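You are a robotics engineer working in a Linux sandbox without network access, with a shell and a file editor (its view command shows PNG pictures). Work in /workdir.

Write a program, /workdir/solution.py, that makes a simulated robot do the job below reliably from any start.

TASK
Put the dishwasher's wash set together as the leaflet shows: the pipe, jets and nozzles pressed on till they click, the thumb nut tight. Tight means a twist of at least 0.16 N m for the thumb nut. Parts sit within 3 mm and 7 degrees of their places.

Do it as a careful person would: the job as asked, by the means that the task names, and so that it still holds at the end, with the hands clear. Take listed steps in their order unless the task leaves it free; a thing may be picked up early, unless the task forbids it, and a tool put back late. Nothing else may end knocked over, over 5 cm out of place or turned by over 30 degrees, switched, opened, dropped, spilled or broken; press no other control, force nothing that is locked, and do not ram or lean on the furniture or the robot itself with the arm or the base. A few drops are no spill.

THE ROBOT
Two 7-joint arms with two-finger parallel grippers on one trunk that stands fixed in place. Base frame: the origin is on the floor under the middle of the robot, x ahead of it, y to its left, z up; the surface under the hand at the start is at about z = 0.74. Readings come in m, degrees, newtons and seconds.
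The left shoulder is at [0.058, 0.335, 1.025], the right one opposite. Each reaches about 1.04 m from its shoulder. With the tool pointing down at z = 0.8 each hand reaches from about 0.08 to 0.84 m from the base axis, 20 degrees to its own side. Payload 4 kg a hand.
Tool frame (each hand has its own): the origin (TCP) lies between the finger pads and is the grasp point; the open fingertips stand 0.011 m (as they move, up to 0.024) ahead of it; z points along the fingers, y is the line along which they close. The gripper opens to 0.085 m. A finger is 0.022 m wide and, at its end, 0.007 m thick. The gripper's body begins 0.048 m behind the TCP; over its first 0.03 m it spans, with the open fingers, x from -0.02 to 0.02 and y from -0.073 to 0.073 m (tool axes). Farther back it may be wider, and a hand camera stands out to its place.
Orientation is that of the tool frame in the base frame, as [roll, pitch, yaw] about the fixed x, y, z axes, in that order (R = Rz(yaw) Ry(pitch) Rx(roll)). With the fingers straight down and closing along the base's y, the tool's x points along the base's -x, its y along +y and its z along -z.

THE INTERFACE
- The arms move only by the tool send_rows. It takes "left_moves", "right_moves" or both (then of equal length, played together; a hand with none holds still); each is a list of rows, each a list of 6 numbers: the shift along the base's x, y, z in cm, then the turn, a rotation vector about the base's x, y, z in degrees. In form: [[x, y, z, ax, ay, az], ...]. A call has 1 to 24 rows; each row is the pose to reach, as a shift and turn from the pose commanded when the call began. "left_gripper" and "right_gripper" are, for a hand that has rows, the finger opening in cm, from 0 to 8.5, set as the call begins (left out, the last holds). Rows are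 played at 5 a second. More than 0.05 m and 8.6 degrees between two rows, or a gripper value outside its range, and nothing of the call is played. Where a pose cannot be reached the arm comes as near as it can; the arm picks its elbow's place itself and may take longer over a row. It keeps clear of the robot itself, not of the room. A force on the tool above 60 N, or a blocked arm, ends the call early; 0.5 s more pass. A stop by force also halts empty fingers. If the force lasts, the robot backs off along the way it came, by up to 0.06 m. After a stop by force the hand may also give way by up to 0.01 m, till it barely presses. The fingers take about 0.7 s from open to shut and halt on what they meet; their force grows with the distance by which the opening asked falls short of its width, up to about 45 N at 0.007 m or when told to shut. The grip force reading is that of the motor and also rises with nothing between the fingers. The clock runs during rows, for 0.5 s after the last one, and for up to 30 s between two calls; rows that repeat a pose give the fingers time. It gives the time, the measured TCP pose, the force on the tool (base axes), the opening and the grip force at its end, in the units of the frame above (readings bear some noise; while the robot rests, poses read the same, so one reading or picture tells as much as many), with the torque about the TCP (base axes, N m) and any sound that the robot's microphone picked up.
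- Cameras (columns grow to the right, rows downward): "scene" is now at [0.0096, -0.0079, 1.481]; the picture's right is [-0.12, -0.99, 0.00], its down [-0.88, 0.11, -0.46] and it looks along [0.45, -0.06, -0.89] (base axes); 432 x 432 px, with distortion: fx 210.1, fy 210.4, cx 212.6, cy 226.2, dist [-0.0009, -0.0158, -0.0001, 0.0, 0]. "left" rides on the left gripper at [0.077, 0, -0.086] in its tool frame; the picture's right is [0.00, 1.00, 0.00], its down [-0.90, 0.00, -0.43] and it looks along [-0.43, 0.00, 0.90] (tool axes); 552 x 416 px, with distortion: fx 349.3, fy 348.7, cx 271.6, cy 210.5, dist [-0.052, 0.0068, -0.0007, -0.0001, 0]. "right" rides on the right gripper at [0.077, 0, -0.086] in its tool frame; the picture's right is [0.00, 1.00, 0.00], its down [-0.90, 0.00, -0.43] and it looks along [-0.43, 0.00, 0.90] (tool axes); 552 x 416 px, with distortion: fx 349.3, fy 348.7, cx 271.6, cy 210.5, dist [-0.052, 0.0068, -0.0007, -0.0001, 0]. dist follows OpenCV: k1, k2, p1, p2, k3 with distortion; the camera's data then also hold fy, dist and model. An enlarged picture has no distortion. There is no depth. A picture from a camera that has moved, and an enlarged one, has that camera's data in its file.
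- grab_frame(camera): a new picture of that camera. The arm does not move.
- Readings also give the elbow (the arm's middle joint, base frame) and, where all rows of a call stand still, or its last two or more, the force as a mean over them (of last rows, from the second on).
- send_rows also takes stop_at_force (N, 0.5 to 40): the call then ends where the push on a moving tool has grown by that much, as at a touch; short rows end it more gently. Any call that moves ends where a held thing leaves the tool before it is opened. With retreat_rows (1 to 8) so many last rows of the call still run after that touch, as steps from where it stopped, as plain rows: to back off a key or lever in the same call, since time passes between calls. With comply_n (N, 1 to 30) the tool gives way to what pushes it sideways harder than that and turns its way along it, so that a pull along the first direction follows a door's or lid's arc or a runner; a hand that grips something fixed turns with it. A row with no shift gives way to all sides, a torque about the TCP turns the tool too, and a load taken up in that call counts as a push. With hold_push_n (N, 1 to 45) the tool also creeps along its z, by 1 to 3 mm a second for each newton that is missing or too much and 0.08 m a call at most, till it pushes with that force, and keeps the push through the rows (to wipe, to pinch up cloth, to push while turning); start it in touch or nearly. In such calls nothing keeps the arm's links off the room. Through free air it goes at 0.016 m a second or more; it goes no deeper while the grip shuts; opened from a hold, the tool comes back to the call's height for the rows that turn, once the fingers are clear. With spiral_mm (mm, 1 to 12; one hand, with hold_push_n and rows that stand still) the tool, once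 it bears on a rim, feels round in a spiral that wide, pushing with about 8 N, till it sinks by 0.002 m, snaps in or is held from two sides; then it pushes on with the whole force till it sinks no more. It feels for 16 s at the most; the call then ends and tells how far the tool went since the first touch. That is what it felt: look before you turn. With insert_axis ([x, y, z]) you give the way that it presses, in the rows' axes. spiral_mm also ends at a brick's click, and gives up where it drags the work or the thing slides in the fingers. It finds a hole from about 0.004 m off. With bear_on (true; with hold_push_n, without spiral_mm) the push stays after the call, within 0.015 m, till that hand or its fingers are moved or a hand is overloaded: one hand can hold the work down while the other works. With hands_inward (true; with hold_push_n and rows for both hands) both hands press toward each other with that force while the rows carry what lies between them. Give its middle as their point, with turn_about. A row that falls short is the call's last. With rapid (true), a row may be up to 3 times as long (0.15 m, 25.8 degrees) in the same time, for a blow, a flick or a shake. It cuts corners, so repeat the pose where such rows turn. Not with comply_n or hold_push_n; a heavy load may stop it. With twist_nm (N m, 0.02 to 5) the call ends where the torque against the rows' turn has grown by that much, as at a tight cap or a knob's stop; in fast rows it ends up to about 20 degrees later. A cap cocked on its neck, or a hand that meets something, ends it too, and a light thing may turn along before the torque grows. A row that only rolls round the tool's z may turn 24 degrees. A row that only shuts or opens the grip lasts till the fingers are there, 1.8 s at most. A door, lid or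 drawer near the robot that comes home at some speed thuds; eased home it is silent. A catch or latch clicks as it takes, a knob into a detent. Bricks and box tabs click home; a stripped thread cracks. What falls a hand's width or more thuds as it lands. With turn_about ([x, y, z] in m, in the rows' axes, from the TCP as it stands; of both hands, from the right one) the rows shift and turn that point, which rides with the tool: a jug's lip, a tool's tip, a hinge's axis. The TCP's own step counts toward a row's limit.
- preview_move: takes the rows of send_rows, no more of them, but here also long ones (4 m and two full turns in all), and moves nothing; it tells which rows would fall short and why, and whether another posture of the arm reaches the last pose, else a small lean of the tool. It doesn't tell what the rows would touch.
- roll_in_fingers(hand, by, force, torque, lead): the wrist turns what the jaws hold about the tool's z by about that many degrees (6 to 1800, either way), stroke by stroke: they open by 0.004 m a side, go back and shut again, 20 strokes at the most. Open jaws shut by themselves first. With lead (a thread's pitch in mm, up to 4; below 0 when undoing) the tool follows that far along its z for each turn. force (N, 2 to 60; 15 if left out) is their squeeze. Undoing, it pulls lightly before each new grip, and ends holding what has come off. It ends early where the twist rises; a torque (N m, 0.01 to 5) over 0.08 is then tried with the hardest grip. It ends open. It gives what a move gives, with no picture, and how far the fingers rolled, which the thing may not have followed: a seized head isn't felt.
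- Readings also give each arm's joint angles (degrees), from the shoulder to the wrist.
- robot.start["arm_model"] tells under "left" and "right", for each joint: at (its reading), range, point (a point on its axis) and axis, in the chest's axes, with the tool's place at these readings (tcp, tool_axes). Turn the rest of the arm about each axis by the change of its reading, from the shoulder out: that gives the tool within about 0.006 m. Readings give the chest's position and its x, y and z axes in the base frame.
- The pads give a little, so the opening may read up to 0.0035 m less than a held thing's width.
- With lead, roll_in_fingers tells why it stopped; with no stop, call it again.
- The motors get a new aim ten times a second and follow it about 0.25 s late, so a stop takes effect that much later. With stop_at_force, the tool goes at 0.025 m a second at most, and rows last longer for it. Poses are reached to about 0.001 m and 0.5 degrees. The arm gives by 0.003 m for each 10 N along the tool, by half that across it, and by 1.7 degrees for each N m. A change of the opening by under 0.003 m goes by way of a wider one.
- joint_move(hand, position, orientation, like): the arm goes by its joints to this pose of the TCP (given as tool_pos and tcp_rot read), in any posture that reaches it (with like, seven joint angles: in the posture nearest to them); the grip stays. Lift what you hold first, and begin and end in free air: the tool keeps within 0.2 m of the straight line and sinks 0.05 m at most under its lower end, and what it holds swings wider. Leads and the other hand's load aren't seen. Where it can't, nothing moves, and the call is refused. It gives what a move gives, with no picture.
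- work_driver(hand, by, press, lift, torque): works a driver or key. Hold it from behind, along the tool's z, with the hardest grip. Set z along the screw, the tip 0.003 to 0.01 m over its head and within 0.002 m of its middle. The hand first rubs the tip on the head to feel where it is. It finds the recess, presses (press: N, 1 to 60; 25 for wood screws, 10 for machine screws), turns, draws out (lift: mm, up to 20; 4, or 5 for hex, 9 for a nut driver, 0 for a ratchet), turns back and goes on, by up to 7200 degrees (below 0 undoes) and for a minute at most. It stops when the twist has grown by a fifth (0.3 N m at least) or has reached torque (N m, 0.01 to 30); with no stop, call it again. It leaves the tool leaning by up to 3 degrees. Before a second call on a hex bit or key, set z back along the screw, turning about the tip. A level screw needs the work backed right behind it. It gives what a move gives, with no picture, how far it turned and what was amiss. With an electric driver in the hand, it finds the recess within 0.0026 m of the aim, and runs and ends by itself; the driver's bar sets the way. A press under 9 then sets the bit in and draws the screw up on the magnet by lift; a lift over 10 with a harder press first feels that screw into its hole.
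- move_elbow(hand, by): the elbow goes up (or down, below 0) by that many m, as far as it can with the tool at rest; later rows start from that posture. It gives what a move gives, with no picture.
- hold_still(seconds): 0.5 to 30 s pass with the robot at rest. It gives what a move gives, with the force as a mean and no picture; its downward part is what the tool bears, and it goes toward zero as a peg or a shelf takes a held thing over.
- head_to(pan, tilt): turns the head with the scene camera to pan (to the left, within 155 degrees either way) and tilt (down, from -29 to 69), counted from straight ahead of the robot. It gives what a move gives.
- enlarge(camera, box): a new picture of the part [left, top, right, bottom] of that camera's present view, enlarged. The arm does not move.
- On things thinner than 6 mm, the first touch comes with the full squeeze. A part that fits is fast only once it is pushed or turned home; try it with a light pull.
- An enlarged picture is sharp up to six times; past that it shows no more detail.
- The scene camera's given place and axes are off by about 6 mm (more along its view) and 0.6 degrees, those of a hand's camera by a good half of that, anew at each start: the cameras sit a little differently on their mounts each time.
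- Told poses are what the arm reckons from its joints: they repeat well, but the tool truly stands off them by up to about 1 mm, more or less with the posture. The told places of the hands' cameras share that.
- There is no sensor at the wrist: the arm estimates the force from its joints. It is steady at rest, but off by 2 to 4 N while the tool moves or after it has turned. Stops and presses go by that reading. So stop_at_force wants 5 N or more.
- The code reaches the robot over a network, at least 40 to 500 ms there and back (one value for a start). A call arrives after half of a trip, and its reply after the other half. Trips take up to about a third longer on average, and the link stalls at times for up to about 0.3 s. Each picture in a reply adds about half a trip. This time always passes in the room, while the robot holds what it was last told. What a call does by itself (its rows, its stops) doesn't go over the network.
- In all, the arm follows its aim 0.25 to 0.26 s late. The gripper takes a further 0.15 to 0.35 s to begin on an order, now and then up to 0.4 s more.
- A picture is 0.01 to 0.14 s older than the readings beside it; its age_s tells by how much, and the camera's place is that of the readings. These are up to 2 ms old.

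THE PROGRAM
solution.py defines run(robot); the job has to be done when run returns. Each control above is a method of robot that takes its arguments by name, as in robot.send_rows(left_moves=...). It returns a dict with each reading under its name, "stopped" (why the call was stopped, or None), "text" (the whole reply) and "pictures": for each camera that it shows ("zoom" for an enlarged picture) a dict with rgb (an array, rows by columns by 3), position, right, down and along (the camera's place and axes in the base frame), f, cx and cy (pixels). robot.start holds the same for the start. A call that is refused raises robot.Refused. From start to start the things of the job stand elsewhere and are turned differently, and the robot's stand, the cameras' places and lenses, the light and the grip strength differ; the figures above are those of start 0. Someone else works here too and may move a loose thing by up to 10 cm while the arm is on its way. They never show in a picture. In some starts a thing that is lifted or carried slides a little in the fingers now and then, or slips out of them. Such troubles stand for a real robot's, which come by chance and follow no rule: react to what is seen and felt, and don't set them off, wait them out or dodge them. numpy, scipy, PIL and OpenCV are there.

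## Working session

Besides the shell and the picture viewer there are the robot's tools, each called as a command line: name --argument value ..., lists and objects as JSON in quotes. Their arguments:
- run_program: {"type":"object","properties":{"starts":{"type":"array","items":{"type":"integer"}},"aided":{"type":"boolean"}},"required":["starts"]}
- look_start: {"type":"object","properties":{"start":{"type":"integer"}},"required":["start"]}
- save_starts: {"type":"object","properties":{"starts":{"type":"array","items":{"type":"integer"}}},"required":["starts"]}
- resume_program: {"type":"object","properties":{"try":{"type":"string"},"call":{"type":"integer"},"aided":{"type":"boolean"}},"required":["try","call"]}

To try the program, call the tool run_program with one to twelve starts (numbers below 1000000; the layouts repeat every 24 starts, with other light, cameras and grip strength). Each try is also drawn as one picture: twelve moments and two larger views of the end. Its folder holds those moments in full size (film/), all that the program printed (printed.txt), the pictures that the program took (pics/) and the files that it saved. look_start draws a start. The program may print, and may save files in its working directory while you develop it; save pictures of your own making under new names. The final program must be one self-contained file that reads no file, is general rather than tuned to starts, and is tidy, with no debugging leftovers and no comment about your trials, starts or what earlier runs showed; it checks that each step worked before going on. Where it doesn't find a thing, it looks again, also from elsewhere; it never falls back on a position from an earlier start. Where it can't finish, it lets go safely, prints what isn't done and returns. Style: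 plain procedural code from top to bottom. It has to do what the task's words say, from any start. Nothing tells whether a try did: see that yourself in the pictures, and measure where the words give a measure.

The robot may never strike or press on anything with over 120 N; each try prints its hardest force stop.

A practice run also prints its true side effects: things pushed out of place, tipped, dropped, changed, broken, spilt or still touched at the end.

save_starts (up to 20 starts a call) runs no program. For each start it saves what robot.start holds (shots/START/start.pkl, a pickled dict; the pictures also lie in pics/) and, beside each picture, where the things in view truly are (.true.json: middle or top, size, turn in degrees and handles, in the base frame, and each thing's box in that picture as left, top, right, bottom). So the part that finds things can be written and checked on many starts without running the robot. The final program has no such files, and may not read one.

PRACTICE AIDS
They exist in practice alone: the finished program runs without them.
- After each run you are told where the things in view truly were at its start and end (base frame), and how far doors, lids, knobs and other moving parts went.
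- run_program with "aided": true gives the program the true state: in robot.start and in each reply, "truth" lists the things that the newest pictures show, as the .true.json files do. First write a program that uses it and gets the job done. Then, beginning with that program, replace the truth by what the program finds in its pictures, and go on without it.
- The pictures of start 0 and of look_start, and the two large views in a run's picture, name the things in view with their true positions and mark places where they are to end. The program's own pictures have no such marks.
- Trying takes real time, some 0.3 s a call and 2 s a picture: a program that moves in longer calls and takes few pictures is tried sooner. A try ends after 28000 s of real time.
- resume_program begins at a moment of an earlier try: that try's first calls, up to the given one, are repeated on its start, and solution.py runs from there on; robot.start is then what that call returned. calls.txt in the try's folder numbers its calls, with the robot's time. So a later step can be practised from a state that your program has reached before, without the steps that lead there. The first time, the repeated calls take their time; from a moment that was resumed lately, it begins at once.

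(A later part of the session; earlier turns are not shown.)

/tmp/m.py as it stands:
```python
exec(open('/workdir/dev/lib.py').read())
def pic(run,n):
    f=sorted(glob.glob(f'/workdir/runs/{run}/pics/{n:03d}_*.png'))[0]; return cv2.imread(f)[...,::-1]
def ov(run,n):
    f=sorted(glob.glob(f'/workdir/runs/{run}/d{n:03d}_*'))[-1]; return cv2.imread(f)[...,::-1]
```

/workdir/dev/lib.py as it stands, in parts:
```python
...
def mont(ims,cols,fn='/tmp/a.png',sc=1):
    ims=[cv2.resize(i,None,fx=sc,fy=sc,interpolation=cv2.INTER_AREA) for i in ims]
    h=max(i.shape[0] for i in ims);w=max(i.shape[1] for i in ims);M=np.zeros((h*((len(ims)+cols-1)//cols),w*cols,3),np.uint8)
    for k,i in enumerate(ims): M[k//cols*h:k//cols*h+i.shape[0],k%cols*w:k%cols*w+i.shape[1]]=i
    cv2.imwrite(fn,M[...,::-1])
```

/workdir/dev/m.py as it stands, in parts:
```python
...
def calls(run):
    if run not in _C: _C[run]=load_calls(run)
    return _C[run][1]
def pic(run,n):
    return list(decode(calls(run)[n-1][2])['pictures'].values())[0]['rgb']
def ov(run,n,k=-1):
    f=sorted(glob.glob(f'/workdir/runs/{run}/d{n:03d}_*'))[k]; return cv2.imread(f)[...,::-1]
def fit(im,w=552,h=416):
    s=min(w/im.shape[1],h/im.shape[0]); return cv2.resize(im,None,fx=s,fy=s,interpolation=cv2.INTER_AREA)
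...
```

```bash
cd /workdir; cat src/7_handling.py src/8_job.py src/9_debug.py
```

```text
# ---------------------------------------------------------------- measuring parts closely

def fit_part(view, kind, guesses, freedom, solids=()):
    """Like fit_place, for a part whose outline depends on where it is. The light decides which
    edge of a steel hub's bevel shows."""
    place, fits = guesses[len(guesses) // 2], []
    for bevel in (0, 0, 0.4, 0.75) if kind in ARMS else (0, 0):
        outline = in_sight(view, part_outline(view, kind, place, bevel), place, solids)
        place, quality = fit_place(view, outline, guesses, freedom)
        fits.append((place, quality))
    return max(fits[1:], key=lambda fit: fit[1])


def seated_above(height):
    """What stands higher than this on the plate, and so may hide things."""
    return [points[points[:, 2] > height] for points in solids_of([thing for thing in world["things"] if thing["seated"]])]


def solids_held(hand, load):
    return solids_of([dict(kind=load["kind"], place=tool_now(hand) @ load["hold"])])


def measure_loose(hand, kind, place):
    """The exact place of the loose part that is thought to be here, or None if it isn't."""
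    view = take_close_up(hand, middle_of(kind, place), radius_of(kind) + (0.04 if kind in ARMS else 0.025))
    freedom, solids = [0.002, 0.002, 0, 0, 0, 0 if is_round(kind) else 3], seated_above(middle_of(kind, place)[2])
    place, quality = fit_part(view, kind, spread_out(place, 0.012, 0.001), freedom, solids)
    if kind == "basket":
        place, quality = fit_part(view, kind, [turn_to_handle(view, place)], freedom, solids)
    dbg("measured", kind, place, quality)  #dbg
    return place if quality > 0.55 else None


def measure_held(hand, load):
    """Note how the part sits in the fingers, where it may have slid; tells whether it shows there."""
    tool, kind = tool_now(hand), load["kind"]
    place = tool @ load["hold"]
    view = take_close_up(hand, middle_of(kind, place), radius_of(kind) + 0.02)
    fits = []
    for slide in range(0, 25, 6):
        guesses = [frame((0, 0, (z - slide) * MM)) @ place @ frame((x * MM, 0, 0)) for z in range(-3, 4) for x in range(-2, 3)]
        fits.append(fit_part(view, kind, guesses, [0.001, 0.0005, 0.001, 0, 2, 0]))
    seen, quality = max(fits, key=lambda fit: fit[1])
    dbg("held", kind, (np.linalg.inv(place) @ seen)[:3, 3] * 1000, turn_between(frame(), np.linalg.inv(place) @ seen)[1], quality)  #dbg
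    if quality > 0.55:
        load["hold"] = np.linalg.inv(tool) @ seen
    return quality > 0.55


def note_swing(hand, kind, direction):
    """Note that a spray arm points this way, as this hand's camera sees it."""
    world["swing"][kind] += wrap(heading(direction) - heading(on_plate(hand)[:, 0]) - world["swing"][kind], 180)
    note_seated()


def measure_stud(hand, load, index):
    """The seat of the jet or nozzle that the hand holds above it, or None if its stud doesn't show."""
    kind = load["kind"]
    seat = seat_of(hand, kind, index)
    view = take_close_up(hand, seat[:3, 3], 0.025)
    outline = in_sight(view, stud_outline(view, kind, seat), seat, solids_held(hand, load))
    guesses = [seat @ frame((x * MM, y * MM, 0)) for x in np.arange(-1.5, 1.6, 0.5) for y in np.arange(-14, 14.1, 0.4)]
    place, quality = fit_place(view, outline, guesses, [0.001, 0.001, 0, 0, 0, 0])
    dbg("stud", len(outline), np.linalg.inv(seat) @ place, quality)  #dbg
    if quality < 0.7 or len(outline) < 60:
        return None
    note_swing(hand, CARRIER[kind], (place - on_plate(hand, SPINDLE))[:, 3])
    return place


def measure_plate(hand, load):
    """Where this hand finds the plate in the arm's present posture, or None if it isn't there."""
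    view, plate = take_picture(hand), on_plate(hand)
    solids = seated_above(plate[2, 3] + 0.001) + solids_held(hand, load)
    outline = in_sight(view, plate_outline(), plate, solids)
    place, quality = fit_place(view, outline, [plate], [0.0005, 0.0005, 0.0003, 0, 0, 0.15])
    dbg("plate", len(outline), np.linalg.inv(plate) @ place, quality)  #dbg
    return plate if len(outline) < 20 else place if quality > 0.55 else None


def measure_swing(view, arm):
    """Note how far a spray arm has turned on the spindle; tells whether the view shows that."""
    hand, outline = view["camera"], [bar_outline(arm)[::2]]
    place = seat_of(hand, arm, 0)
    for kind, index in world["done"]:
        if CARRIER.get(kind) == arm:
            seat = seat_of(hand, kind, index)
            outline.append(moved(np.linalg.inv(place) @ seat, part_outline(view, kind, seat)[::2]))
    seen, _ = fit_place(view, np.vstack(outline), [place @ frame(yaw=yaw) for yaw in np.arange(-90, 90, 0.3)], [0, 0, 0, 0, 0, 1])
    outline = in_sight(view, np.vstack(outline), seen, seated_above(place[2, 3] + 0.04))
    seen, quality = fit_place(view, outline, [seen], [0.0005, 0.0005, 0.0005, 0, 0, 1])
    dbg("swing", arm, len(outline), np.linalg.inv(place) @ seen, quality)  #dbg
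    if quality > 0.6:
        note_swing(hand, arm, seen[:, 0])
    return quality > 0.6


def look_at_arms(hand, arms, load=None):
    """Measure the swing of these spray arms from above; tells whether that worked."""
    bring_in(hand)
    points = np.vstack([moved(seat_of(hand, arm, 0), bar_outline(arm)[:, 0]) for arm in arms])
    for yaws in (wrist_roll(hand) / 2 + np.array([-30, 0, 30]), (-120, -60, 60, 120)):
        score, pose = viewpoint(hand, points, 0.28, yaws)
        if score > 0 and travel(hand, pose, None if load else WIDE_OPEN, load):
            view = take_picture(hand)
            if all([measure_swing(view, arm) for arm in arms]):
                return True
    return False


def measure_height(hand, kind, index):
    """How far above its seat a part is, or None if it doesn't show there."""
    seat, entry = seat_of(hand, kind, index), PARTS[kind]["entry"]
    view = take_close_up(hand, middle_of(kind, seat), radius_of(kind) + 0.025 + entry * MM / 3)
    swings = np.arange(-12, 12.1, 0.4) if kind in ARMS or kind in CARRIER else [0]
    heights = np.arange(-10 if kind == "nut" else -2, entry + 3)
    guesses = [about_spindle(hand, swing, z * MM) @ seat
               for z in np.roll(heights, len(heights) // 2 + heights[0]) for swing in swings]
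    freedom = [0.0004, 0.001 if kind in CARRIER else 0.0004, 0.002, 0, 0, 0 if is_round(kind) else 3]
    hiding = [] if kind == "nut" else seated_above(moved(seat, bounds_of(kind)[:, 1])[:, 2].max() + 0.002)
    place, quality = fit_part(view, kind, guesses, freedom, hiding)
    dbg("seated", kind, (np.linalg.inv(seat) @ place), quality)  #dbg
    if quality < 0.6:
        return None
    if kind in ARMS or kind in CARRIER:
        note_swing(hand, CARRIER.get(kind, kind), place[:, 0] if kind in ARMS else (place - on_plate(hand, SPINDLE))[:, 3])
    return place[2, 3] - seat[2, 3]


# ---------------------------------------------------------------- handling parts

def holds(hand, width):
    return abs(reading(hand, "finger_gap") - width + 0.001) < 0.0035


def height_above(hand, pose):
    return reading(hand, "tool_pos")[2] - pose[2]


def grip_at(hand, pose, width):
    """Lower the open hand from above to this pose and shut it; tells whether it holds that width."""
    above = raised(pose, 0.75 * height_above(hand, pose))
    way = straight(aim_of(hand), above) + straight(above, pose)
    if not send(hand, way, width + FINGER_PLAY, stop_at_force=12)["stopped"]:
        set_gap(hand, 0)
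    dbg("gripped", (tool_now(hand)[:3, 3] - pose[:3]) * 1000, reading(hand, "finger_gap") * 1000, reading(hand, "wrist_force"))  #dbg
    return holds(hand, width)


def let_go(hand, width, rise):
    set_gap(hand, width + FINGER_PLAY)
    glide(hand, raised(aim_of(hand), rise))


def pick_up(kind, plan):
    """Look at the part closely, grip it and lift it; returns the load, or None."""
    hand, width, expected = plan["hand"], plan["width"], plan["source"]["place"]
    bring_in(hand)
    if not travel(hand, raised(plan["pick"], HOVER), min(WIDE_OPEN, width + 0.04)):
        return None
    note_parts(take_picture(hand))
    thing = nearest_loose(kind, expected, 0.02)
    place = measure_loose(hand, kind, thing["place"]) if thing else None
    if place is None:
        forget(thing)
        return None
    turn = 0 if is_round(kind) else wrap(heading(place[:, 0]) - heading(expected[:, 0]), 180)
    thing["place"] = place = frame(place[:3, 3], heading(expected[:, 0]) + turn)
    pose = pose_of(place @ np.linalg.inv(expected) @ tool_frame(plan["pick"]))
    if abs(turn) > 8 or strain(hand, pose) > 1.05 or clearance(hand, [pose], width + FINGER_PLAY, obstacles(thing)) < 0.002:
        return None
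    if not grip_at(hand, pose, width):
        let_go(hand, max(width, reading(hand, "finger_gap") - FINGER_PLAY / 2), HOVER)
        return None
    forget(thing)
    if is_round(kind):
        place = frame(place[:3, 3], pose[3])
    load = dict(kind=kind, width=width, hold=np.linalg.inv(tool_now(hand)) @ place)
    load["hold"][1, 3] = 0
    glide(hand, raised(pose, HOVER))
    return load


def pose_for(load, place, near):
    """The hand's pose, close to the planned one, that brings its load to this place."""
    grip = np.linalg.inv(load["hold"])
    spin = wrap(near[3] - pose_of(place @ grip)[3])
    spin = spin if is_round(load["kind"]) else 180 * round(spin / 180)
    pose = pose_of(place @ frame(yaw=spin) @ grip)
    pose[:3] += (place - tool_frame(pose) @ load["hold"])[:3, 3]
    return pose


def carry(hand, load, pose):
    """Take the load to a pose through free air; tells whether it got there."""
    return holds(hand, load["width"]) and travel(hand, pose, load=load) and holds(hand, load["width"])


def set_down(hand, load, place, near):
    pose = pose_for(load, place, near)
    if carry(hand, load, raised(pose, HOVER)):
        glide(hand, raised(pose, -0.001), stop_at_force=8)
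        let_go(hand, load["width"], HOVER)
        remember(load["kind"], place)


def push_home(hand, kind, goal, drop, attempt):
    """Lower the held part into its seat, feeling round if it lands on a rim; tells whether it went in."""
    clicks, entry = PARTS[kind].get("clicks"), PARTS[kind]["entry"] * MM

    def went_in(reply):
        dbg("pushed", (reading(hand, "tool_pos") - goal[:3]) * 1000, "drop", drop * 1000, reply.get("heard"))  #dbg
        if clicks:
            return any(sound in str(reply.get("heard")) for sound in ("snap", "click"))
        return height_above(hand, goal) < drop + max(0.003, entry / 4)

    above, bottom = raised(goal, entry + 0.008), raised(goal, -0.02 if clicks else drop - 0.001)
    way = [*straight(aim_of(hand), above), above, *straight(above, bottom)]
    if went_in(send(hand, way, stop_at_force=13 + attempt if clicks else 9)):
        return True
    if kind in CARRIER or reading(hand, "finger_gap") < 0.003:
        return False
    return went_in(send(hand, [aim_of(hand)] * 2, hold_push_n=14 if clicks else 9, spiral_mm=3, insert_axis=[0, 0, -1]))


def put_on(plan, load, index):
    """Carry the part to its seat and push it home; the hand keeps hold of it."""
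    hand, kind, rise = plan["hand"], load["kind"], plan["target"]["rise"]
    for attempt, aside in enumerate([0, 0, 0.8, -0.8, 1.5, -1.5] if kind in CARRIER else [0, 1, -1]):
        hover = raised(pose_for(load, seat_of(hand, kind, index), plan["put"]), rise)
        if kind in CARRIER:
            hover[:3] -= toward(hover[3]) * (0.002 + rise * np.tan(np.radians(max(0, hover[4]))))
        if not (carry(hand, load, hover) and measure_held(hand, load)):
            return False
        if kind in CARRIER:
            seat = measure_stud(hand, load, index)
            if seat is None:
                look_at_arms(hand, [CARRIER[kind]], load)
                continue
        else:
            plate = measure_plate(hand, load)
            if plate is None:
                world["plate_for"].clear()
                return False
            seat = plate @ np.linalg.inv(on_plate(hand)) @ seat_of(hand, kind, index)
        if push_home(hand, kind, pose_for(load, frame(aside * MM * toward(hover[3])) @ seat, hover), plan["drop"], attempt):
            return True
        glide(hand, raised(aim_of(hand), hover[2] - aim_of(hand)[2]))
    return False


def leave_seated(plan, load, index):
    """Let go of the part in its seat and look at it; one that hangs on its way down is pushed on."""
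    hand, kind = plan["hand"], load["kind"]
    home = pose_for(load, seat_of(hand, kind, index), aim_of(hand))
    if kind in CARRIER:
        glide(hand, raised(aim_of(hand), home[2] - aim_of(hand)[2]))
    for _ in range(3):
        let_go(hand, load["width"], max(0.05, plan["target"]["rise"]) - height_above(hand, home))
        height = measure_height(hand, kind, index)
        if height is None or height < 0.004 or PARTS[kind].get("clicks"):
            return True
        if grip_at(hand, raised(home, max(height, plan["drop"])), load["width"]):
            send(hand, [aim_of(hand)] * 2, hold_push_n=9, spiral_mm=2, insert_axis=[0, 0, -1])
    return False


def straighten_arms():
    """Turn the spray arms, by a jet or a nozzle, to where the leaflet has them; tells whether they are there."""
    for attempt in range(8):
        hand = min(world["plate_for"], key=lambda hand: np.linalg.norm(SHOULDER[hand] - world["plate"][:3, 3]) + 0.1 * (hand in world["parked"]))
        seen = look_at_arms(hand, list(ARMS)[::-1])
        turns = {kind: wrap(ARMS[arm] - world["swing"][arm], 180) for kind, arm in CARRIER.items()}
        dbg("STRAIGHTEN", *turns.values())  #dbg
        plans = [(kind, plan_swing(kind)) for kind in turns if seen and abs(turns[kind]) > 0.7 + 0.1 * attempt]
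        kind, plan = next((pair for pair in plans if pair[1]), (None, None))
        if plan is None:
            break
        hand, width = plan["hand"], plan["width"]
        bring_in(hand)
        if travel(hand, raised(plan["pick"], 0.04), width + FINGER_PLAY):
            if grip_at(hand, plan["pick"], width):
                swing_hand(hand, np.clip(turns[kind], -25, 25), 2, stop_at_force=12)
            let_go(hand, width, 0.04)
    return all(abs(turn) < 7 for turn in turns.values())


def stroke_left(hand, first, sweep):
    return sweep / 2 + wrap(aim_of(hand)[3] - first[3] + sweep / 2)


def turn_nut(hand, first, sweep):
    """One stroke with the nut in the fingers. Tells whether the nut stood firm: it stopped the hand
    with the full twist three times running, or its corners forced the fingers apart."""
    narrowest, stops = reading(hand, "finger_gap"), 0
    while stops or stroke_left(hand, first, sweep) > 3:
        by, step = (8, 1.2) if stops else (stroke_left(hand, first, sweep), 7.6)
        stopped = swing_hand(hand, -by, step, by * (NUT_PITCH / 360 + 0.0007 / sweep), twist_nm=NUT_TWIST)["stopped"]
        stops = stops + 1 if stopped else 0
        narrowest = min(narrowest, reading(hand, "finger_gap"))
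        if stopped and "torque" not in stopped:
            break
        if stops == 3 or reading(hand, "finger_gap") > narrowest + 0.0007:
            return True
    return False


def tighten_nut():
    """Screw the nut down stroke by stroke; tells whether it is all the way down and tight."""
    plan = plan_strokes()
    dbg("strokes", *(plan or []))  #dbg
    if plan is None:
        return False
    hand, first, sweep = plan
    width, lead = PARTS["nut"]["grip"][0] * MM, sweep / 360 * NUT_PITCH
    bring_in(hand)
    if not travel(hand, raised(first, 0.04), width + FINGER_PLAY):
        return False
    height, tight = 0.0, False
    for _ in range(int(2 * NUT_TRAVEL / lead)):
        if not grip_at(hand, raised(first, height), width):
            break
        tight = turn_nut(hand, first, sweep)
        set_gap(hand, width + FINGER_PLAY)
        seen = measure_height(hand, "nut", 0)
        height = max(height - lead if seen is None else seen, -NUT_TRAVEL)
        if tight:
            break
        swing_hand(hand, sweep - stroke_left(hand, first, sweep))
        trim_aim(hand)
    dbg("NUT", tight, height * 1000)  #dbg
    let_go(hand, width, 0.04)
    return tight and height < 0.0025 - NUT_TRAVEL


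# ---------------------------------------------------------------- the job

def begin(robot):
    world.update(robot=robot, reading=robot.start, things=[], done=[], parked=set(), plate_for={}, swing=dict(ARMS),
                 correction={camera: np.zeros(9) for camera in ("scene", *SIDE)})
    world["aim"] = {hand: tool_now(hand) for hand in SIDE}


def search(kind):
    park_both()
    note_parts(scan_table())


def mount(kind, index):
    """Bring a part of this kind into its seat; tells whether it sits there."""
    for _ in range(8):
        if not world["plate_for"] and not survey():
            return False
        plan = plan_step(kind, index)
        if plan is None:
            search(kind)
            continue
        hand, load = plan["hand"], pick_up(kind, plan)
        if load is None:
            continue
        if plan.get("relay"):
            set_down(hand, load, plan["target"]["place"], plan["put"])
        elif put_on(plan, load, index):
            return leave_seated(plan, load, index)
        elif holds(hand, load["width"]):
            set_down(hand, load, plan["source"]["place"], plan["pick"])
        else:
            dbg("DROPPED", kind, pose_of(tool_now(hand)))  #dbg
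            command("hold_still", seconds=1)
            take_picture(hand)
            search(kind)
    return False


def run(robot):
    begin(robot)
    for kind, index in STEPS:
        dbg_state((kind, index))  #dbg
        if not mount(kind, index):
            print("not done", kind, index)
            break
        world["done"].append((kind, index))
        note_seated()
    else:
        dbg_state("tighten")  #dbg
        print("tight", tighten_nut())
        dbg_state("straighten")  #dbg
        print("straight", straighten_arms())
    park_both()
    dbg_state("end")  #dbg
# ---- development only
import pickle, time, os, traceback
DBG = dict(n=0, k=0, out=".", quiet=False, notes=[], log=None)
def fmt(v):
    if isinstance(v, np.ndarray) and v.shape == (4, 4):
        return "<%.1f %.1f %.1f y%.1f t%.1f>" % (*(v[:3, 3] * 1000), heading(v[:, 0]), np.degrees(np.arccos(np.clip(v[2, 2], -1, 1))))
    if isinstance(v, np.ndarray) and v.shape == (5,):
        return "[%.1f %.1f %.1f y%.0f t%.0f]" % (*(v[:3] * 1000), wrap(v[3]), v[4])
    if isinstance(v, np.ndarray) and v.ndim: return "(" + " ".join(fmt(x) for x in v) + ")"
    if isinstance(v, (float, np.floating, np.ndarray)): return "%.3g" % round(float(v), 4)
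    return str(v)
def dbg(*a):
    if not DBG["quiet"]:
        with open(DBG["out"] + "/log.txt", "a") as f: print("%d %.0f" % (DBG["n"], world["reading"]["t"]), *map(fmt, a), file=f)
def dbg_call(name, arguments, reply):
    DBG["n"] += 1
    if DBG["log"] is None: DBG["log"] = open("calls.pkl", "wb"); pickle.dump(world["robot"].start, DBG["log"])
    if DBG["log"]:
        r = dict(reply); r["pictures"] = {k: dict(p, rgb=cv2.imencode(".png", p["rgb"])[1].tobytes()) for k, p in (reply.get("pictures") or {}).items()}
        pickle.dump((name, arguments, r), DBG["log"]); DBG["log"].flush()
    if "left_tool_pos" in reply:
        known = ('tool_pos', 'tcp_rot', 'wrist_force', 'torque', 'finger_gap', 'finger_force', 'joint angles', 'elbow', 'chest position', 'chest axes', 'head pan, tilt', 'mean force')
        extra = [l[:110] for l in reply["text"].split("\n") if l and not l.split(":")[0].endswith(known) and not l.startswith("t:") and "joints allow" not in l and "mean force" not in l]
        opts = {k: v for k, v in arguments.items() if not k.endswith(("moves", "gripper"))}
        h = arguments.get("hand") or ("left" if "left_moves" in arguments else "right")
        if extra or opts:
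            dbg("   >", name if name != "send_rows" else "", opts, pose_of(tool_now(h)), "F", reading(h, "wrist_force"), "T", reading(h, "torque"), "gap", reading(h, "finger_gap") * 1000, *extra)
def dbg_save(im, tag):
    DBG["k"] += 1
    if not DBG["quiet"]: cv2.imwrite("%s/d%03d_%03d_%s.jpg" % (DBG["out"], DBG["n"], DBG["k"], tag), im[..., ::-1], [1, 88])
def dbg_dots(im, uv, col):
    for u, v in uv:
        if abs(u) < 5e3 and abs(v) < 5e3: cv2.circle(im, (int(u * 16), int(v * 16)), 14, col, -1, cv2.LINE_AA, 4)
def dbg_fit(views, segs, ok):
    i = 0
    tag = [f.name for f in traceback.extract_stack() if f.name not in ("dbg_fit", "fit_edges", "fit_place", "<listcomp>", "<genexpr>")][-1]
    for v, s in zip(views, segs):
        im = v["rgb"].copy(); k = ok[i:i + len(s)]; i += len(s)
        dbg_dots(im, s[k, 0], (0, 255, 255)); dbg_dots(im, s[~k, 0], (255, 0, 255)); dbg_save(im, tag)
def dbg_note(kind, score, place):
    if place is not None: DBG["notes"].append("%s %.2f (%.0f %.0f)" % (kind, score, *(place[:2, 3] * 1000)))
def dbg_things(view):
    dbg("seen", view["camera"], "; ".join(DBG["notes"])); DBG["notes"] = []
    im = (view["rgb"] * (.6 + .4 * open_sight(view)[..., None])).astype(np.uint8)
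    for t in world["things"]:
        for s in solids_of([t]):
            s = s[(s - view["frame"][:3, 3]) @ view["frame"][:3, 2] > 0.02]
            if len(s) > 2: cv2.polylines(im, [cv2.convexHull(np.clip(project(view, s), -9999, 9999).round().astype(np.int32))], True, (255, 0, 255), 1)
        u = project(view, t["place"][:3, 3])
        if abs(u).max() < 3000: cv2.putText(im, t["kind"], (int(u[0]) + 12, int(u[1])), 0, .4, (255, 255, 255), 1)
    dbg_save(im, "things")
def dbg_state(tag):
    dbg("=====", tag)
    if DBG["log"]: pickle.dump({k: v for k, v in world.items() if k not in ("robot", "reading")}, open("state%03d.pkl" % DBG["n"], "wb"))
def resume(robot):
    import base64
    import zlib
    state, pictures = pickle.loads(zlib.decompress(base64.b64decode(STATE)))
    robot.start["pictures"] = pictures
    begin(robot)
    world.update(state)
```

```bash
cd /workdir; cat dev/m.py dev/ed.py dev/build.py dev/stat.py; cat dev/lib.py | head -40; cat dev/x_drop.py
```

```text
exec(open('/workdir/dev/lib.py').read())
_C={}
def calls(run):
    if run not in _C: _C[run]=load_calls(run)
    return _C[run][1]
def pic(run,n):
    return list(decode(calls(run)[n-1][2])['pictures'].values())[0]['rgb']
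def ov(run,n,k=-1):
    f=sorted(glob.glob(f'/workdir/runs/{run}/d{n:03d}_*'))[k]; return cv2.imread(f)[...,::-1]
def fit(im,w=552,h=416):
    s=min(w/im.shape[1],h/im.shape[0]); return cv2.resize(im,None,fx=s,fy=s,interpolation=cv2.INTER_AREA)
for _f in ('/tmp/a.png','/tmp/b.png'):
    if os.path.exists(_f): os.remove(_f)
import glob
def rep(old,new,count=1):
    hits=[p for p in sorted(glob.glob('/workdir/src/*.py')) if old in open(p).read()]
    n=sum(open(p).read().count(old) for p in hits)
    assert n>=1 and (count is None or n==count),(n,old[:80])
    for p in hits:
        s=open(p).read().replace(old,new);open(p,'w').write(s)
def setfn(name,code):
    import re
    for p in sorted(glob.glob('/workdir/src/*.py')):
        s=open(p).read();m=re.search(r'^def %s\(.*?(?=^\S|\Z)'%name,s,re.S|re.M)
        if m:
            open(p,'w').write(s[:m.start()]+(code.strip('\n')+'\n\n\n' if code.strip() else '')+s[m.end():]);return
    assert 0,name
# build.py final | dev [extra.py ...] [state=runs/x/stateNNN.pkl]
import glob,sys,base64
mode=sys.argv[1]
s=''.join(open(p).read() for p in sorted(glob.glob('/workdir/src/[1-8]_*.py')))
if mode=='final':
    s='\n'.join(l for l in s.split('\n') if not l.rstrip().endswith('#dbg')).rstrip()+'\n';assert 'dbg' not in s.lower()
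else:
    s+='\n'+open('/workdir/src/9_debug.py').read()
    for a in sys.argv[2:]:
        if a.startswith('state='): 
            import pickle,zlib,os
            pics=pickle.load(open(os.path.dirname(a[6:])+'/calls.pkl','rb'))['pictures']
            s+='\nSTATE=%r\n'%base64.b64encode(zlib.compress(pickle.dumps((pickle.load(open(a[6:],'rb')),{k:dict(p,rgb=p['rgb']*0) for k,p in pics.items()}))))
        else: s+='\n'+open(a).read()
compile(s,'solution.py','exec');open('/workdir/solution.py','w').write(s);print(len(s.split('\n')),'lines')
# stat.py runs... : short digest of logs
import sys,re,collections
for run in sys.argv[1:]:
    L=open(run+'/log.txt').read().split('\n')
    print('##',run,open(run+'/printed.txt').read().strip().replace('\n',' | ')[-300:],'| t',L[-2].split()[1])
    step='';cnt=collections.Counter();Q=collections.defaultdict(list)
    for l in L:
        w=l.split()
        if len(w)<3: continue
        k=w[2]
        if k=='=====':
            if cnt['plan']>1 or cnt['pushed']>1 or cnt['held']>1: print('   ',step,dict(cnt))
            step=' '.join(w[3:]);cnt=collections.Counter()
        if k in('plan','pushed','held'): cnt[k]+=1
        if k in('measured','held','stud','plate','seated','swing') and w[3]!='score':
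            q=float(w[-1]) if not (k=='plate' and int(w[3])<20) else 1;Q[k].append(q)
            if q<0.72: print('    LOW',step,l[:110])
        if k=='held':
            v=[float(x) for x in re.search(r'\((.*)\)',l).group(1).split()]
            if max(map(abs,v))>6: print('    slid',l[:90])
        if re.search('DROPPED|relay|crack|thud|left the tool|Refused|fell short|blocked|SEARCH|RIGHT',l): print('    !',step,re.sub(r'F \(.*?\) T \(.*?\)','',l)[:200])
        if k=='route' and float(w[6])>float(w[4])+4: print('    route',step,l[:120])
        if k=='NUT': print('   ',l)
    print('    minq',{k:min(v) for k,v in Q.items()})
# exec this to get the program's functions offline
import glob,pickle,os,shutil,sys,json
for _f in sorted(glob.glob('/workdir/src/[1-9]_*.py')): exec(compile(open(_f).read(),_f,'exec'))
np.set_printoptions(precision=4,suppress=True,linewidth=200)
def outdir(d='/tmp/o'):
    shutil.rmtree(d,ignore_errors=True);os.makedirs(d);DBG.update(out=d,log=False,n=0,k=0)
def load_calls(run):
    f=open(f'/workdir/runs/{run}/calls.pkl','rb');start=pickle.load(f);C=[]
    while True:
        try: c=pickle.load(f)
        except Exception: break
        C.append(c)
    return start,C
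def decode(r):
    return dict(r,pictures={k:dict(p,rgb=cv2.imdecode(np.frombuffer(p['rgb'],np.uint8),1)) if isinstance(p['rgb'],bytes) else p for k,p in r.get('pictures',{}).items()})
class EndOfLog(BaseException): pass
class Replay:
    class Refused(Exception): pass
    def __init__(s,start,C): s.start=start;s.C=C;s.i=0
    def __getattr__(s,name):
        def f(**kw):
            if s.i>=len(s.C) or s.C[s.i][0]!=name: raise EndOfLog(f'call {s.i+1}: {name}')
            s.i+=1;return decode(s.C[s.i-1][2])
        return f
def mont(ims,cols,fn='/tmp/a.png',sc=1):
    ims=[cv2.resize(i,None,fx=sc,fy=sc,interpolation=cv2.INTER_AREA) for i in ims]
    h=max(i.shape[0] for i in ims);w=max(i.shape[1] for i in ims);M=np.zeros((h*((len(ims)+cols-1)//cols),w*cols,3),np.uint8)
    for k,i in enumerate(ims): M[k//cols*h:k//cols*h+i.shape[0],k%cols*w:k%cols*w+i.shape[1]]=i
    cv2.imwrite(fn,M[...,::-1])
def snapshot(tag, views, truth):
    pickle.dump(dict(tag=tag, truth=truth, world={k: v for k, v in world.items() if k not in ("robot", "reading")},
                     views=[dict(v, rgb=cv2.imencode(".png", v["rgb"])[1].tobytes()) for v in views]), open("drop%03d.pkl" % DBG["n"], "wb"))
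NAMES = {"basket": "filter basket", "pipe": "overflow pipe", "ring": "bearing ring", "jet": "wash jet", "nozzle": "rinse nozzle", "nut": "thumb nut"}
TRUTH = []
_dbg_call = dbg_call
def dbg_call(name, arguments, reply):
    _dbg_call(name, arguments, reply)
    t = reply.get("truth") if reply.get("pictures") else None
    for x in (t["things"] if isinstance(t, dict) else t or []):
        if not any(y["name"] == x["name"] and y["centre"] == x["centre"] for y in TRUTH): TRUTH.append(x)
def drop_one(kind, index, share, fallen):
    for _ in range(4):
        plan = plan_step(kind, index)
        load = plan and pick_up(kind, plan)
        if load: break
        if not plan: search(kind)
    else: return
    hand = plan["hand"]
    hover = raised(pose_for(load, seat_of(hand, kind, index), plan["put"]), plan["target"]["rise"])
    poses = find_route(hand, hover, load["width"], load)[3::3]
    over = [i for i, p in enumerate(poses) if (np.abs(moved(np.linalg.inv(world["plate"]), p[:3]))[:2] < [0.175, 0.105]).all()]
    k = max(1, over[int(share * (len(over) - 1))])
    for part in np.array_split(poses[:k], 1 + (k - 1) // 22): send(hand, part)
    if not holds(hand, load["width"]): k = 0
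    if k: send(hand, [poses[k], poses[min(k + 1, len(poses) - 1)]], load["width"] + 0.006)
    command("hold_still", seconds=1.5)
    where = aim_of(hand); set_gap(hand, WIDE_OPEN if kind not in CARRIER else .05); glide(hand, raised(aim_of(hand), 0.05))
    TRUTH.clear(); views = [take_picture(hand)]
    turn = np.sign(wrist_roll(hand)) or 1
    for yaw, tilts, end in [(115, (-10, 5), 1), (0, (15, 30, 42), 0), (-115, (-10, 5), -1)]:
        points = moved(world["plate"], plate_outline()[:, 0])
        score, pose = viewpoint(hand, points, 0.36, turn * yaw + np.array([-20, 0, 20]), tilts)
        if score > 0 and travel(hand, pose, WIDE_OPEN): views.append(take_picture(hand))
    new = [t for t in TRUTH if t["name"] == NAMES.get(kind, kind) and all(np.linalg.norm(np.array(t["centre"])[:2] - p[:2]) > .008 for p in fallen + [x["place"][:3, 3] for x in of_kind(kind, False)])]
    print("DROP", kind, "share %.1f" % share, np.round(moved(np.linalg.inv(world["plate"]), where[:3]) * 1000), "->", [(np.round(moved(np.linalg.inv(world["plate"]), t["centre"]) * 1000).tolist(), t["tilt"]) for t in new])
    for t in new[:1]:
        c = np.array(t["centre"]); fallen.append(c)
        pts = c + radius_of(kind) * toward(np.arange(0, 360, 30))
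        for yaws in (turn * np.array([-120, -90, -60, -30]), turn * np.array([30, 60, 90, 120])):
            score, pose = viewpoint(hand, pts, 0.26, yaws, solids=seated_above(c[2] + 0.015))
            if score > 0 and travel(hand, pose, WIDE_OPEN): views += [take_picture(hand), take_close_up(hand, c, radius_of(kind) + 0.035)]
    park_both(); views.append(scan_table())
    snapshot((kind, index, new), views, list(TRUTH))
def touches(index):
    for _ in range(4):
        plan = plan_step("nozzle", index); load = pick_up("nozzle", plan)
        if load: break
    hand, rise = plan["hand"], plan["target"]["rise"]
    for slow in (0, 1):
        for dx, dy in [(d, 0) for d in (0, -.4, .4, -.8, .8, -1.2, 1.2)] + [(0, d) for d in (0, -.4, .4, -.8, .8, -1.2, 1.2)]:
            for _ in range(3):
                hover = raised(pose_for(load, seat_of(hand, "nozzle", index), plan["put"]), rise); hover[:3] -= toward(hover[3]) * 0.002
                if not (carry(hand, load, hover) and measure_held(hand, load)): print("lost"); return
                seat = measure_stud(hand, load, index)
                if seat is not None: break
                look_at_arms(hand, ["rinse arm"], load)
            goal = pose_for(load, seat @ frame((dx * MM, dy * MM, 0)), hover); above = raised(goal, 0.015)
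            way = [*straight(aim_of(hand), above), above] + (straight(raised(goal, .010), raised(goal, -.0005), 0.001) if slow else straight(above, raised(goal, -.0005)))
            r = send(hand, way, stop_at_force=20)
            print("TOUCH", index, "slow" if slow else "fast", dx, dy, "swing %.1f" % world["swing"]["rinse arm"], fmt((reading(hand, "tool_pos") - goal[:3]) * 1000), "F", reading(hand, "wrist_force"), r.get("heard"), "tilt %.1f" % goal[4])
            if r.get("heard"): let_go(hand, load["width"], .05); return
            glide(hand, raised(aim_of(hand), hover[2] - aim_of(hand)[2]))
    put_on(plan, load, index) and leave_seated(plan, load, index)
def run(robot):
    begin(robot)
    key = round(robot.start["pictures"]["scene"]["f"] * 10); rng = np.random.default_rng(key)
    first, drops = MODES[key]
    survey()
    for kind, index in STEPS[:first]:
        dbg_state((kind, index))
        if not mount(kind, index): print("not done", kind, index); return
        world["done"].append((kind, index)); note_seated()
    if drops is None:
        for index in (2, 3):
            touches(index); world["done"].append(("nozzle", index)); note_seated()
        return
    fallen = []
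    for i in drops:
        dbg_state(("drop", STEPS[i])); drop_one(*STEPS[i], min(1, rng.random() * 1.4), fallen)
MODES = {2304: (13, None), 2374: (13, None), 2378: (0, [0, 1, 2, 3]), 2119: (2, [2, 3, 4]), 2121: (5, range(5, 11)), 2379: (11, range(11, 16)), 2197: (5, range(5, 11)), 2316: (11, range(11, 16))}
```

```bash
cd /workdir; grep -n "wash arm" -A14 runs/019_start33/log.txt | sed -n '/=====/,$p' | cut -c1-220 | head -50; echo; cat runs/019_start33/printed.txt; cat runs/019_start28/printed.txt
```

```text
36-27 52 ===== ('basket', 0)
37-27 52 plan left  1.93 0.009 [772.2 346.8 808.6 y4 t10] [525.8 139.3 822.6 y-89 t10] 0
38-27 52 route left 11 cost 11.3 room 30 strain 0.293 to [772.2 346.8 878.6 y4 t10]
39:29 66 seen left wash arm 0.15 (727 247); rinse arm 0.21 (751 187); basket 0.90 (778 348); ring 0.79 (744 174); spacer 0.71 (664 317); ring 0.57 (637 310); spacer 0.47 (658 316)
40-30 66 measured basket <776.5 348.5 740.5 y6.2 t0.0> 0.985
41-31 71    >  {'stop_at_force': 12} [775.2 348.4 808.6 y6 t10] F (-1.5 0.3 1.3) T (-0.08 -0.25 0.13) gap 21.1
42-32 73 gripped (0.444 0.0349 -0.135) 7.9 (-1.4 -0.4 1.7)
43-33 75 route left 14 cost 14.3 room 24.8 strain 0.465 to [525.8 138.9 882.5 y-89 t10]
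44-35 80 held basket (0.646 0.339 -0.738) -0.749 0.875
45-36 80 plate 60 <0.0 0.5 -0.4 y0.1 t0.0> 1
46-37 85    >  {'stop_at_force': 9} [526.1 138.5 822.9 y-89 t9] F (-0.4 0.9 2.7) T (-0.03 -0.02 -0.06) gap 7.9
47-37 85 pushed (0.166 -0.0495 0.0149) drop 0 None
48-40 88 seated basket <0.6 1.1 0.9 y0.1 t0.0> 0.95
49-40 88 ===== ('basket', 1)
50-40 88 plan right  5.22 0.055 [855.5 -352.3 794.0 y-16 t20] [528.7 -82.6 808.0 y11 t20] 0.008
51-40 88 route left 9 cost 9.33 room 30 strain 0.107 to [413.1 439.1 1030.0 y-69 t0]
52-41 92 route right 13 cost 13.3 room 30 strain 0.725 to [855.5 -352.3 864.0 y-16 t20]
53:43 96 seen right wash arm 0.07 (763 -325); rinse arm 0.09 (771 -317); basket 0.70 (860 -354)
54-44 96 measured basket <857.8 -355.1 740.5 y72.6 t0.0> 0.682
55-44 96 plan right  4.88 0.055 [856.1 -354.9 794.0 y-7 t20] [528.7 -82.6 808.0 y11 t20] 0.008
56-44 96 route right 2 cost 2.33 room 30 strain 0.725 to [856.1 -354.9 864.0 y-7 t20]
57:46 100 seen right wash arm 0.08 (771 -313); rinse arm 0.09 (771 -317); basket 0.96 (857 -354)
58-47 100 measured basket <857.2 -355.4 740.5 y-118.7 t0.0> 0.621
59-47 100 plan right  4.93 0.055 [855.6 -354.8 794.0 y-19 t20] [528.7 -82.6 808.0 y11 t20] 0.008
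60-47 100 route right 2 cost 2.33 room 30 strain 0.748 to [855.6 -354.8 864.0 y-19 t20]
61:49 105 seen right wash arm 0.07 (771 -329); rinse arm 0.09 (771 -317); basket 0.98 (858 -356)
62-50 105 measured basket <857.6 -355.2 740.5 y64.0 t0.0> 0.659
63-51 110    >  {'stop_at_force': 12} [856.0 -354.4 793.6 y-16 t20] F (-1.1 0.9 1.1) T (-0.02 -0.03 -0.03) gap 67.2
64-52 112 gripped (0.0632 0.376 0.303) 55.7 (-0.8 1.1 1.6)
65-53 114 route right 12 cost 12.3 room 25.4 strain 0.836 to [527.5 -83.0 868.8 y11 t20]
66-55 118 held basket (-0.62 -1.47 -1.82) 2.06 0.652
67-56 118 plate 33 <0.1 0.2 -0.2 y-0.1 t0.0> 1
68-57 122    >  {'stop_at_force': 9} [525.5 -82.7 817.4 y11 t20] F (-0.9 0.5 1.9) T (0.04 0.18 0.17) gap 53.5
69-57 122 pushed (-0.33 -0.183 6.95) drop 8 None
70-60 125 seated basket <-0.3 0.5 1.9 y0.6 t0.0> 0.795
71-60 125 ===== ('pipe', 0)
72-60 125 plan right  0.761 0.034 [605.8 -181.1 797.8 y90 t0] [510.1 27.4 848.3 y136 t0] 0
73-60 125 route right 13 cost 13.3 room 30 strain 0 to [605.8 -181.1 867.8 y90 t0]
74:62 132 seen right wash arm 0.22 (603 -193); rinse arm 0.37 (711 -85); nut 0.94 (610 -248); nozzle 0.86 (540 -202); nozzle 0.85 (542 -330); pipe 0.73 (606 -178); spacer 0.68 (605 -202); nozzle 0.47 (603 -253); ring 0.4
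75-63 132 measured pipe <604.7 -180.0 740.5 y0.0 t0.0> 0.948
76-64 137    >  {'stop_at_force': 12} [604.9 -179.4 797.4 y90 t0] F (0.1 0.1 2) T (-0.16 0.13 0.21) gap 46.1
77-65 139 gripped (0.277 0.635 -0.0032) 32.9 (0.7 0.4 1.5)
78-66 140 route right 12 cost 12.3 room 17.2 strain 0 to [508.7 27.5 883.8 y136 t0]
79-68 145 held pipe (0.905 0.0713 1.08) 0.277 0.988
80-69 145 plate 46 <-0.1 0.1 -0.2 y0.0 t0.0> 1
81-70 149    >  {'stop_at_force': 13} [509.0 27.7 847.8 y136 t1] F (0.8 -0.4 0.3) T (0.06 0 0.09) gap 32.9 heard: snap stopped in row 4 (right hand): the force on the tool changed by as much as was asked; the commanded p
82-70 149 pushed (-0.705 0.927 0.309) drop 0 snap
83-73 152 seated pipe <-0.6 -0.2 -0.5 y-0.0 t0.0> 0.97
84-73 152 ===== ('ring', 0)
85-73 152 plan left  2.54 0.032 [744.1 172.6 767.9 y-135 t-20] [585.6 27.5 885.9 y-149 t-20] 0.02

DROP jet share 0.8 [-67.  16. 189.] -> [([-150.0, -10.0, 10.0], 90), ([-306.0, -10.0, -41.0], 0)]
DROP jet share 1.0 [ 65.  20. 154.] -> [([65.0, 19.0, 9.0], 0), ([-306.0, -10.0, -41.0], 0)]
DROP jet share 0.3 [-47. -82. 191.] -> [([1336.0, 226.0, -779.0], 137), ([-149.0, -20.0, 10.0], 90)]
DROP spacer share 0.6 [-37.  39. 217.] -> [([-431.0, 204.0, -38.0], 90)]
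DROP rinse arm share 0.4 [ 31.  91. 254.] -> [([29.0, 90.0, 11.0], 0)]
not done pipe 0
```

```bash
cd /workdir; sed -n "/===== ('wash arm'/,/===== ('drop'/p" runs/019_start33/log.txt | cut -c1-250 | head -40; echo ------; cut -c1-230 runs/019_start28/log.txt | sed -n "/===== ('pipe'/,\$p" | head -40
```

```text
87 187 ===== ('wash arm', 0)
87 187 plan left  7.01 0.0287 [693.7 238.9 769.8 y0 t0] [586.2 123.9 898.3 y91 t0] 0
87 187 route left 25 cost 25.3 room 30 strain 0.877 to [693.7 238.9 839.8 y0 t0]
90 196 seen left wash arm 0.48 (607 239); rinse arm 0.38 (563 207)
91 196 measured wash arm <600.0 240.1 740.0 y0.3 t0.0> 0.913
92 201    >  {'stop_at_force': 12} [695.1 240.0 769.5 y0 t0] F (0.1 0.9 -0.5) T (0.09 -0.16 -0.02) gap 40.3
93 203 gripped (0.354 -0.528 0.588) 28.8 (0.3 0 -0.5)
94 204 route left 16 cost 16.3 room 24.2 strain 0.113 to [586.1 124.3 1004.9 y91 t0]
96 209 held wash arm (0.904 -0.226 -15.2) 0.793 0.562
97 209 plate 84 <-0.1 -0.0 -0.3 y0.1 t0.0> 0.905
98 213    >  {'stop_at_force': 9} [585.6 121.6 990.3 y91 t1] F (-0.9 0 -3.3) T (-0.18 -0.01 0.02) gap 28.1 stopped in row 4 (left hand): the force on the tool changed by as much as was asked; the commanded pose now li
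98 213 pushed (-0.145 -1.29 75.2) drop 0 None
99 224    >  {'hold_push_n': 9, 'spiral_mm': 3, 'insert_axis': [0, 0, -1]} [585.6 121.0 925.8 y92 t9] F (-1.5 -1.2 0.6) T (-0.03 -0.22 0) gap 28.1 the left tool went since the first touch: [-0.0003, -0.0003, -0.0639]
99 224 pushed (-0.145 -1.89 10.7) drop 0 None
102 227 seated wash arm <0.0 0.1 0.4 y-7.1 t0.0> 0.237
102 227 ===== ('drop', ('jet', 0))
------
59 114 ===== ('pipe', 0)
59 114 plan right  0.569 0.034 [406.2 -476.5 797.3 y0 t0] [361.2 -54.4 847.8 y45 t0] 0
59 114 route right 14 cost 14.3 room 30 strain 0 to [406.2 -476.5 867.3 y0 t0]
61 120 seen right wash arm 0.27 (242 -421); rinse arm 0.28 (354 -437); nozzle 0.90 (415 -355); nozzle 0.80 (292 -501); pipe 0.55 (354 -432); spacer 0.50 (358 -435); ring 0.48 (323 -422)
61 120 route right 4 cost 4.33 room 30 strain 0.107 to [403.9 -466.4 1030.0 y-7 t0]
71 123 seen scene wash arm 1.00 (513 304); rinse arm 0.98 (772 -275); jet 0.95 (312 154); ring 0.95 (387 326); jet 0.95 (294 322); jet 0.93 (434 265); jet 0.92 (421 172); nut 0.88 (393 -274); nozzle 0.86 (415 -355); nozzle 0.85 (2
80 123 seen scene wash arm 1.00 (513 305); rinse arm 0.99 (768 -274); jet 0.95 (312 154); jet 0.95 (294 322); ring 0.94 (385 326); jet 0.93 (434 265); jet 0.92 (421 172); nut 0.88 (393 -274); nozzle 0.86 (415 -355); nozzle 0.85 (2
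89 123 seen scene wash arm 1.00 (513 304); rinse arm 0.98 (772 -275); jet 0.95 (312 154); jet 0.94 (294 322); ring 0.94 (386 326); jet 0.93 (433 264); jet 0.92 (421 172); nut 0.88 (393 -274); nozzle 0.86 (333 -248); nozzle 0.86 (4
98 123 seen scene wash arm 1.00 (513 304); rinse arm 0.98 (772 -275); jet 0.94 (311 154); jet 0.94 (294 322); ring 0.93 (385 326); jet 0.93 (434 265); jet 0.93 (421 172); nut 0.87 (394 -276); nozzle 0.87 (415 -354); nozzle 0.85 (3
107 123 seen scene wash arm 1.00 (513 304); rinse arm 0.98 (772 -275); ring 0.95 (387 326); jet 0.95 (312 154); jet 0.94 (294 322); jet 0.93 (434 265); jet 0.92 (421 172); nut 0.88 (394 -276); nozzle 0.86 (415 -355); nozzle 0.85 (
116 123 seen scene wash arm 1.00 (513 306); rinse arm 0.99 (768 -273); jet 0.94 (311 154); jet 0.94 (294 322); jet 0.93 (421 172); ring 0.93 (385 326); jet 0.93 (434 265); nut 0.88 (394 -276); nozzle 0.87 (415 -354); nozzle 0.85 (
125 123 seen scene wash arm 1.00 (513 304); rinse arm 0.98 (772 -275); ring 0.95 (387 326); jet 0.95 (312 154); jet 0.94 (294 322); jet 0.93 (434 265); jet 0.92 (421 172); nut 0.87 (394 -276); nozzle 0.86 (415 -355); nozzle 0.85 (
```

```bash
cd /workdir; cat > /tmp/t.py <<'E'
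exec(open('/workdir/dev/m.py').read())
r='019_start33'
ims=[ov(r,96),pic(r,97),pic(r,102)]
r='019_start28'
ims+=[pic(r,61)]
for i,c in enumerate(calls(r)[40:61],41):
    if c[0] in('grab_frame',): print(i,c[1]); 
mont([fit(i) for i in ims],2)
E
python /tmp/t.py; cut -c1-200 runs/019_start28/log.txt | sed -n "/===== ('basket', 0/,/===== ('pipe/p" | grep -v "view\|route" | head -40; ls runs/019_start28 | grep -v "^d"
```

```text
48 {'camera': 'right'}
55 {'camera': 'right'}
61 {'camera': 'right'}
30 49 ===== ('basket', 0)
30 49 plan left  1.22 0.009 [615.6 87.8 806.6 y40 t0] [378.3 55.8 820.6 y-90 t0] 0
33 64 seen left wash arm 0.19 (508 152); rinse arm 0.15 (464 136); basket 0.82 (618 88); jet 0.75 (425 171); pipe 0.47 (628 85)
34 64 measured basket <618.2 87.8 740.0 y39.4 t0.0> 0.896
35 69    >  {'stop_at_force': 12} [617.9 88.3 806.6 y39 t0] F (-0.4 -0.2 0.7) T (0.05 -0.12 0.04) gap 21.1
36 71 gripped (-0.309 0.319 0.282) 8 (0.5 0.1 1.1)
39 77 held basket (-0.365 0.301 -1.25) -0.751 0.919
40 77 plate 0 <0.0 0.0 0.0 y-0.0 t0.0> 0
41 82    >  {'stop_at_force': 9} [378.7 53.8 821.2 y-90 t-1] F (-0.5 1.6 4.5) T (-0.27 0.08 0.03) gap 8
41 82 pushed (-0.0389 -0.348 0.21) drop 0 None
44 84 seated basket <0.3 -0.2 0.4 y0.2 t0.0> 0.809
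44 84 ===== ('basket', 1)
44 84 plan right  1.28 0.009 [607.0 -158.4 806.6 y76 t0] [380.1 -164.2 820.6 y90 t0] 0
48 96 seen right wash arm 0.22 (778 -267); rinse arm 0.43 (770 -271); basket 0.85 (607 -160)
49 96 measured basket <608.1 -159.4 740.0 y74.6 t0.0> 0.955
50 101    >  {'stop_at_force': 12} [608.3 -159.3 806.1 y75 t0] F (0.9 -0.2 0.7) T (-0.04 0.07 0.12) gap 21.1
51 102 gripped (0.354 0.141 0.682) 8 (0.5 0.9 0.9)
54 107 held basket (1.12 -0.312 1.11) -0.829 0.885
55 107 plate 67 <0.3 0.3 0.2 y-0.0 t0.0> 1
56 111    >  {'stop_at_force': 9} [380.4 -164.0 821.0 y90 t-1] F (-0.6 -0.1 2.4) T (0.1 -0.13 0.05) gap 8
56 111 pushed (0.385 0.43 0.648) drop 0 None
59 114 seated basket <-0.2 0.4 1.0 y-0.0 t0.0> 0.873
59 114 ===== ('pipe', 0)
calls.pkl
calls.txt
film
film.png
log.txt
pics
printed.txt
solution.py
state030.pkl
state044.pkl
state059.pkl
```

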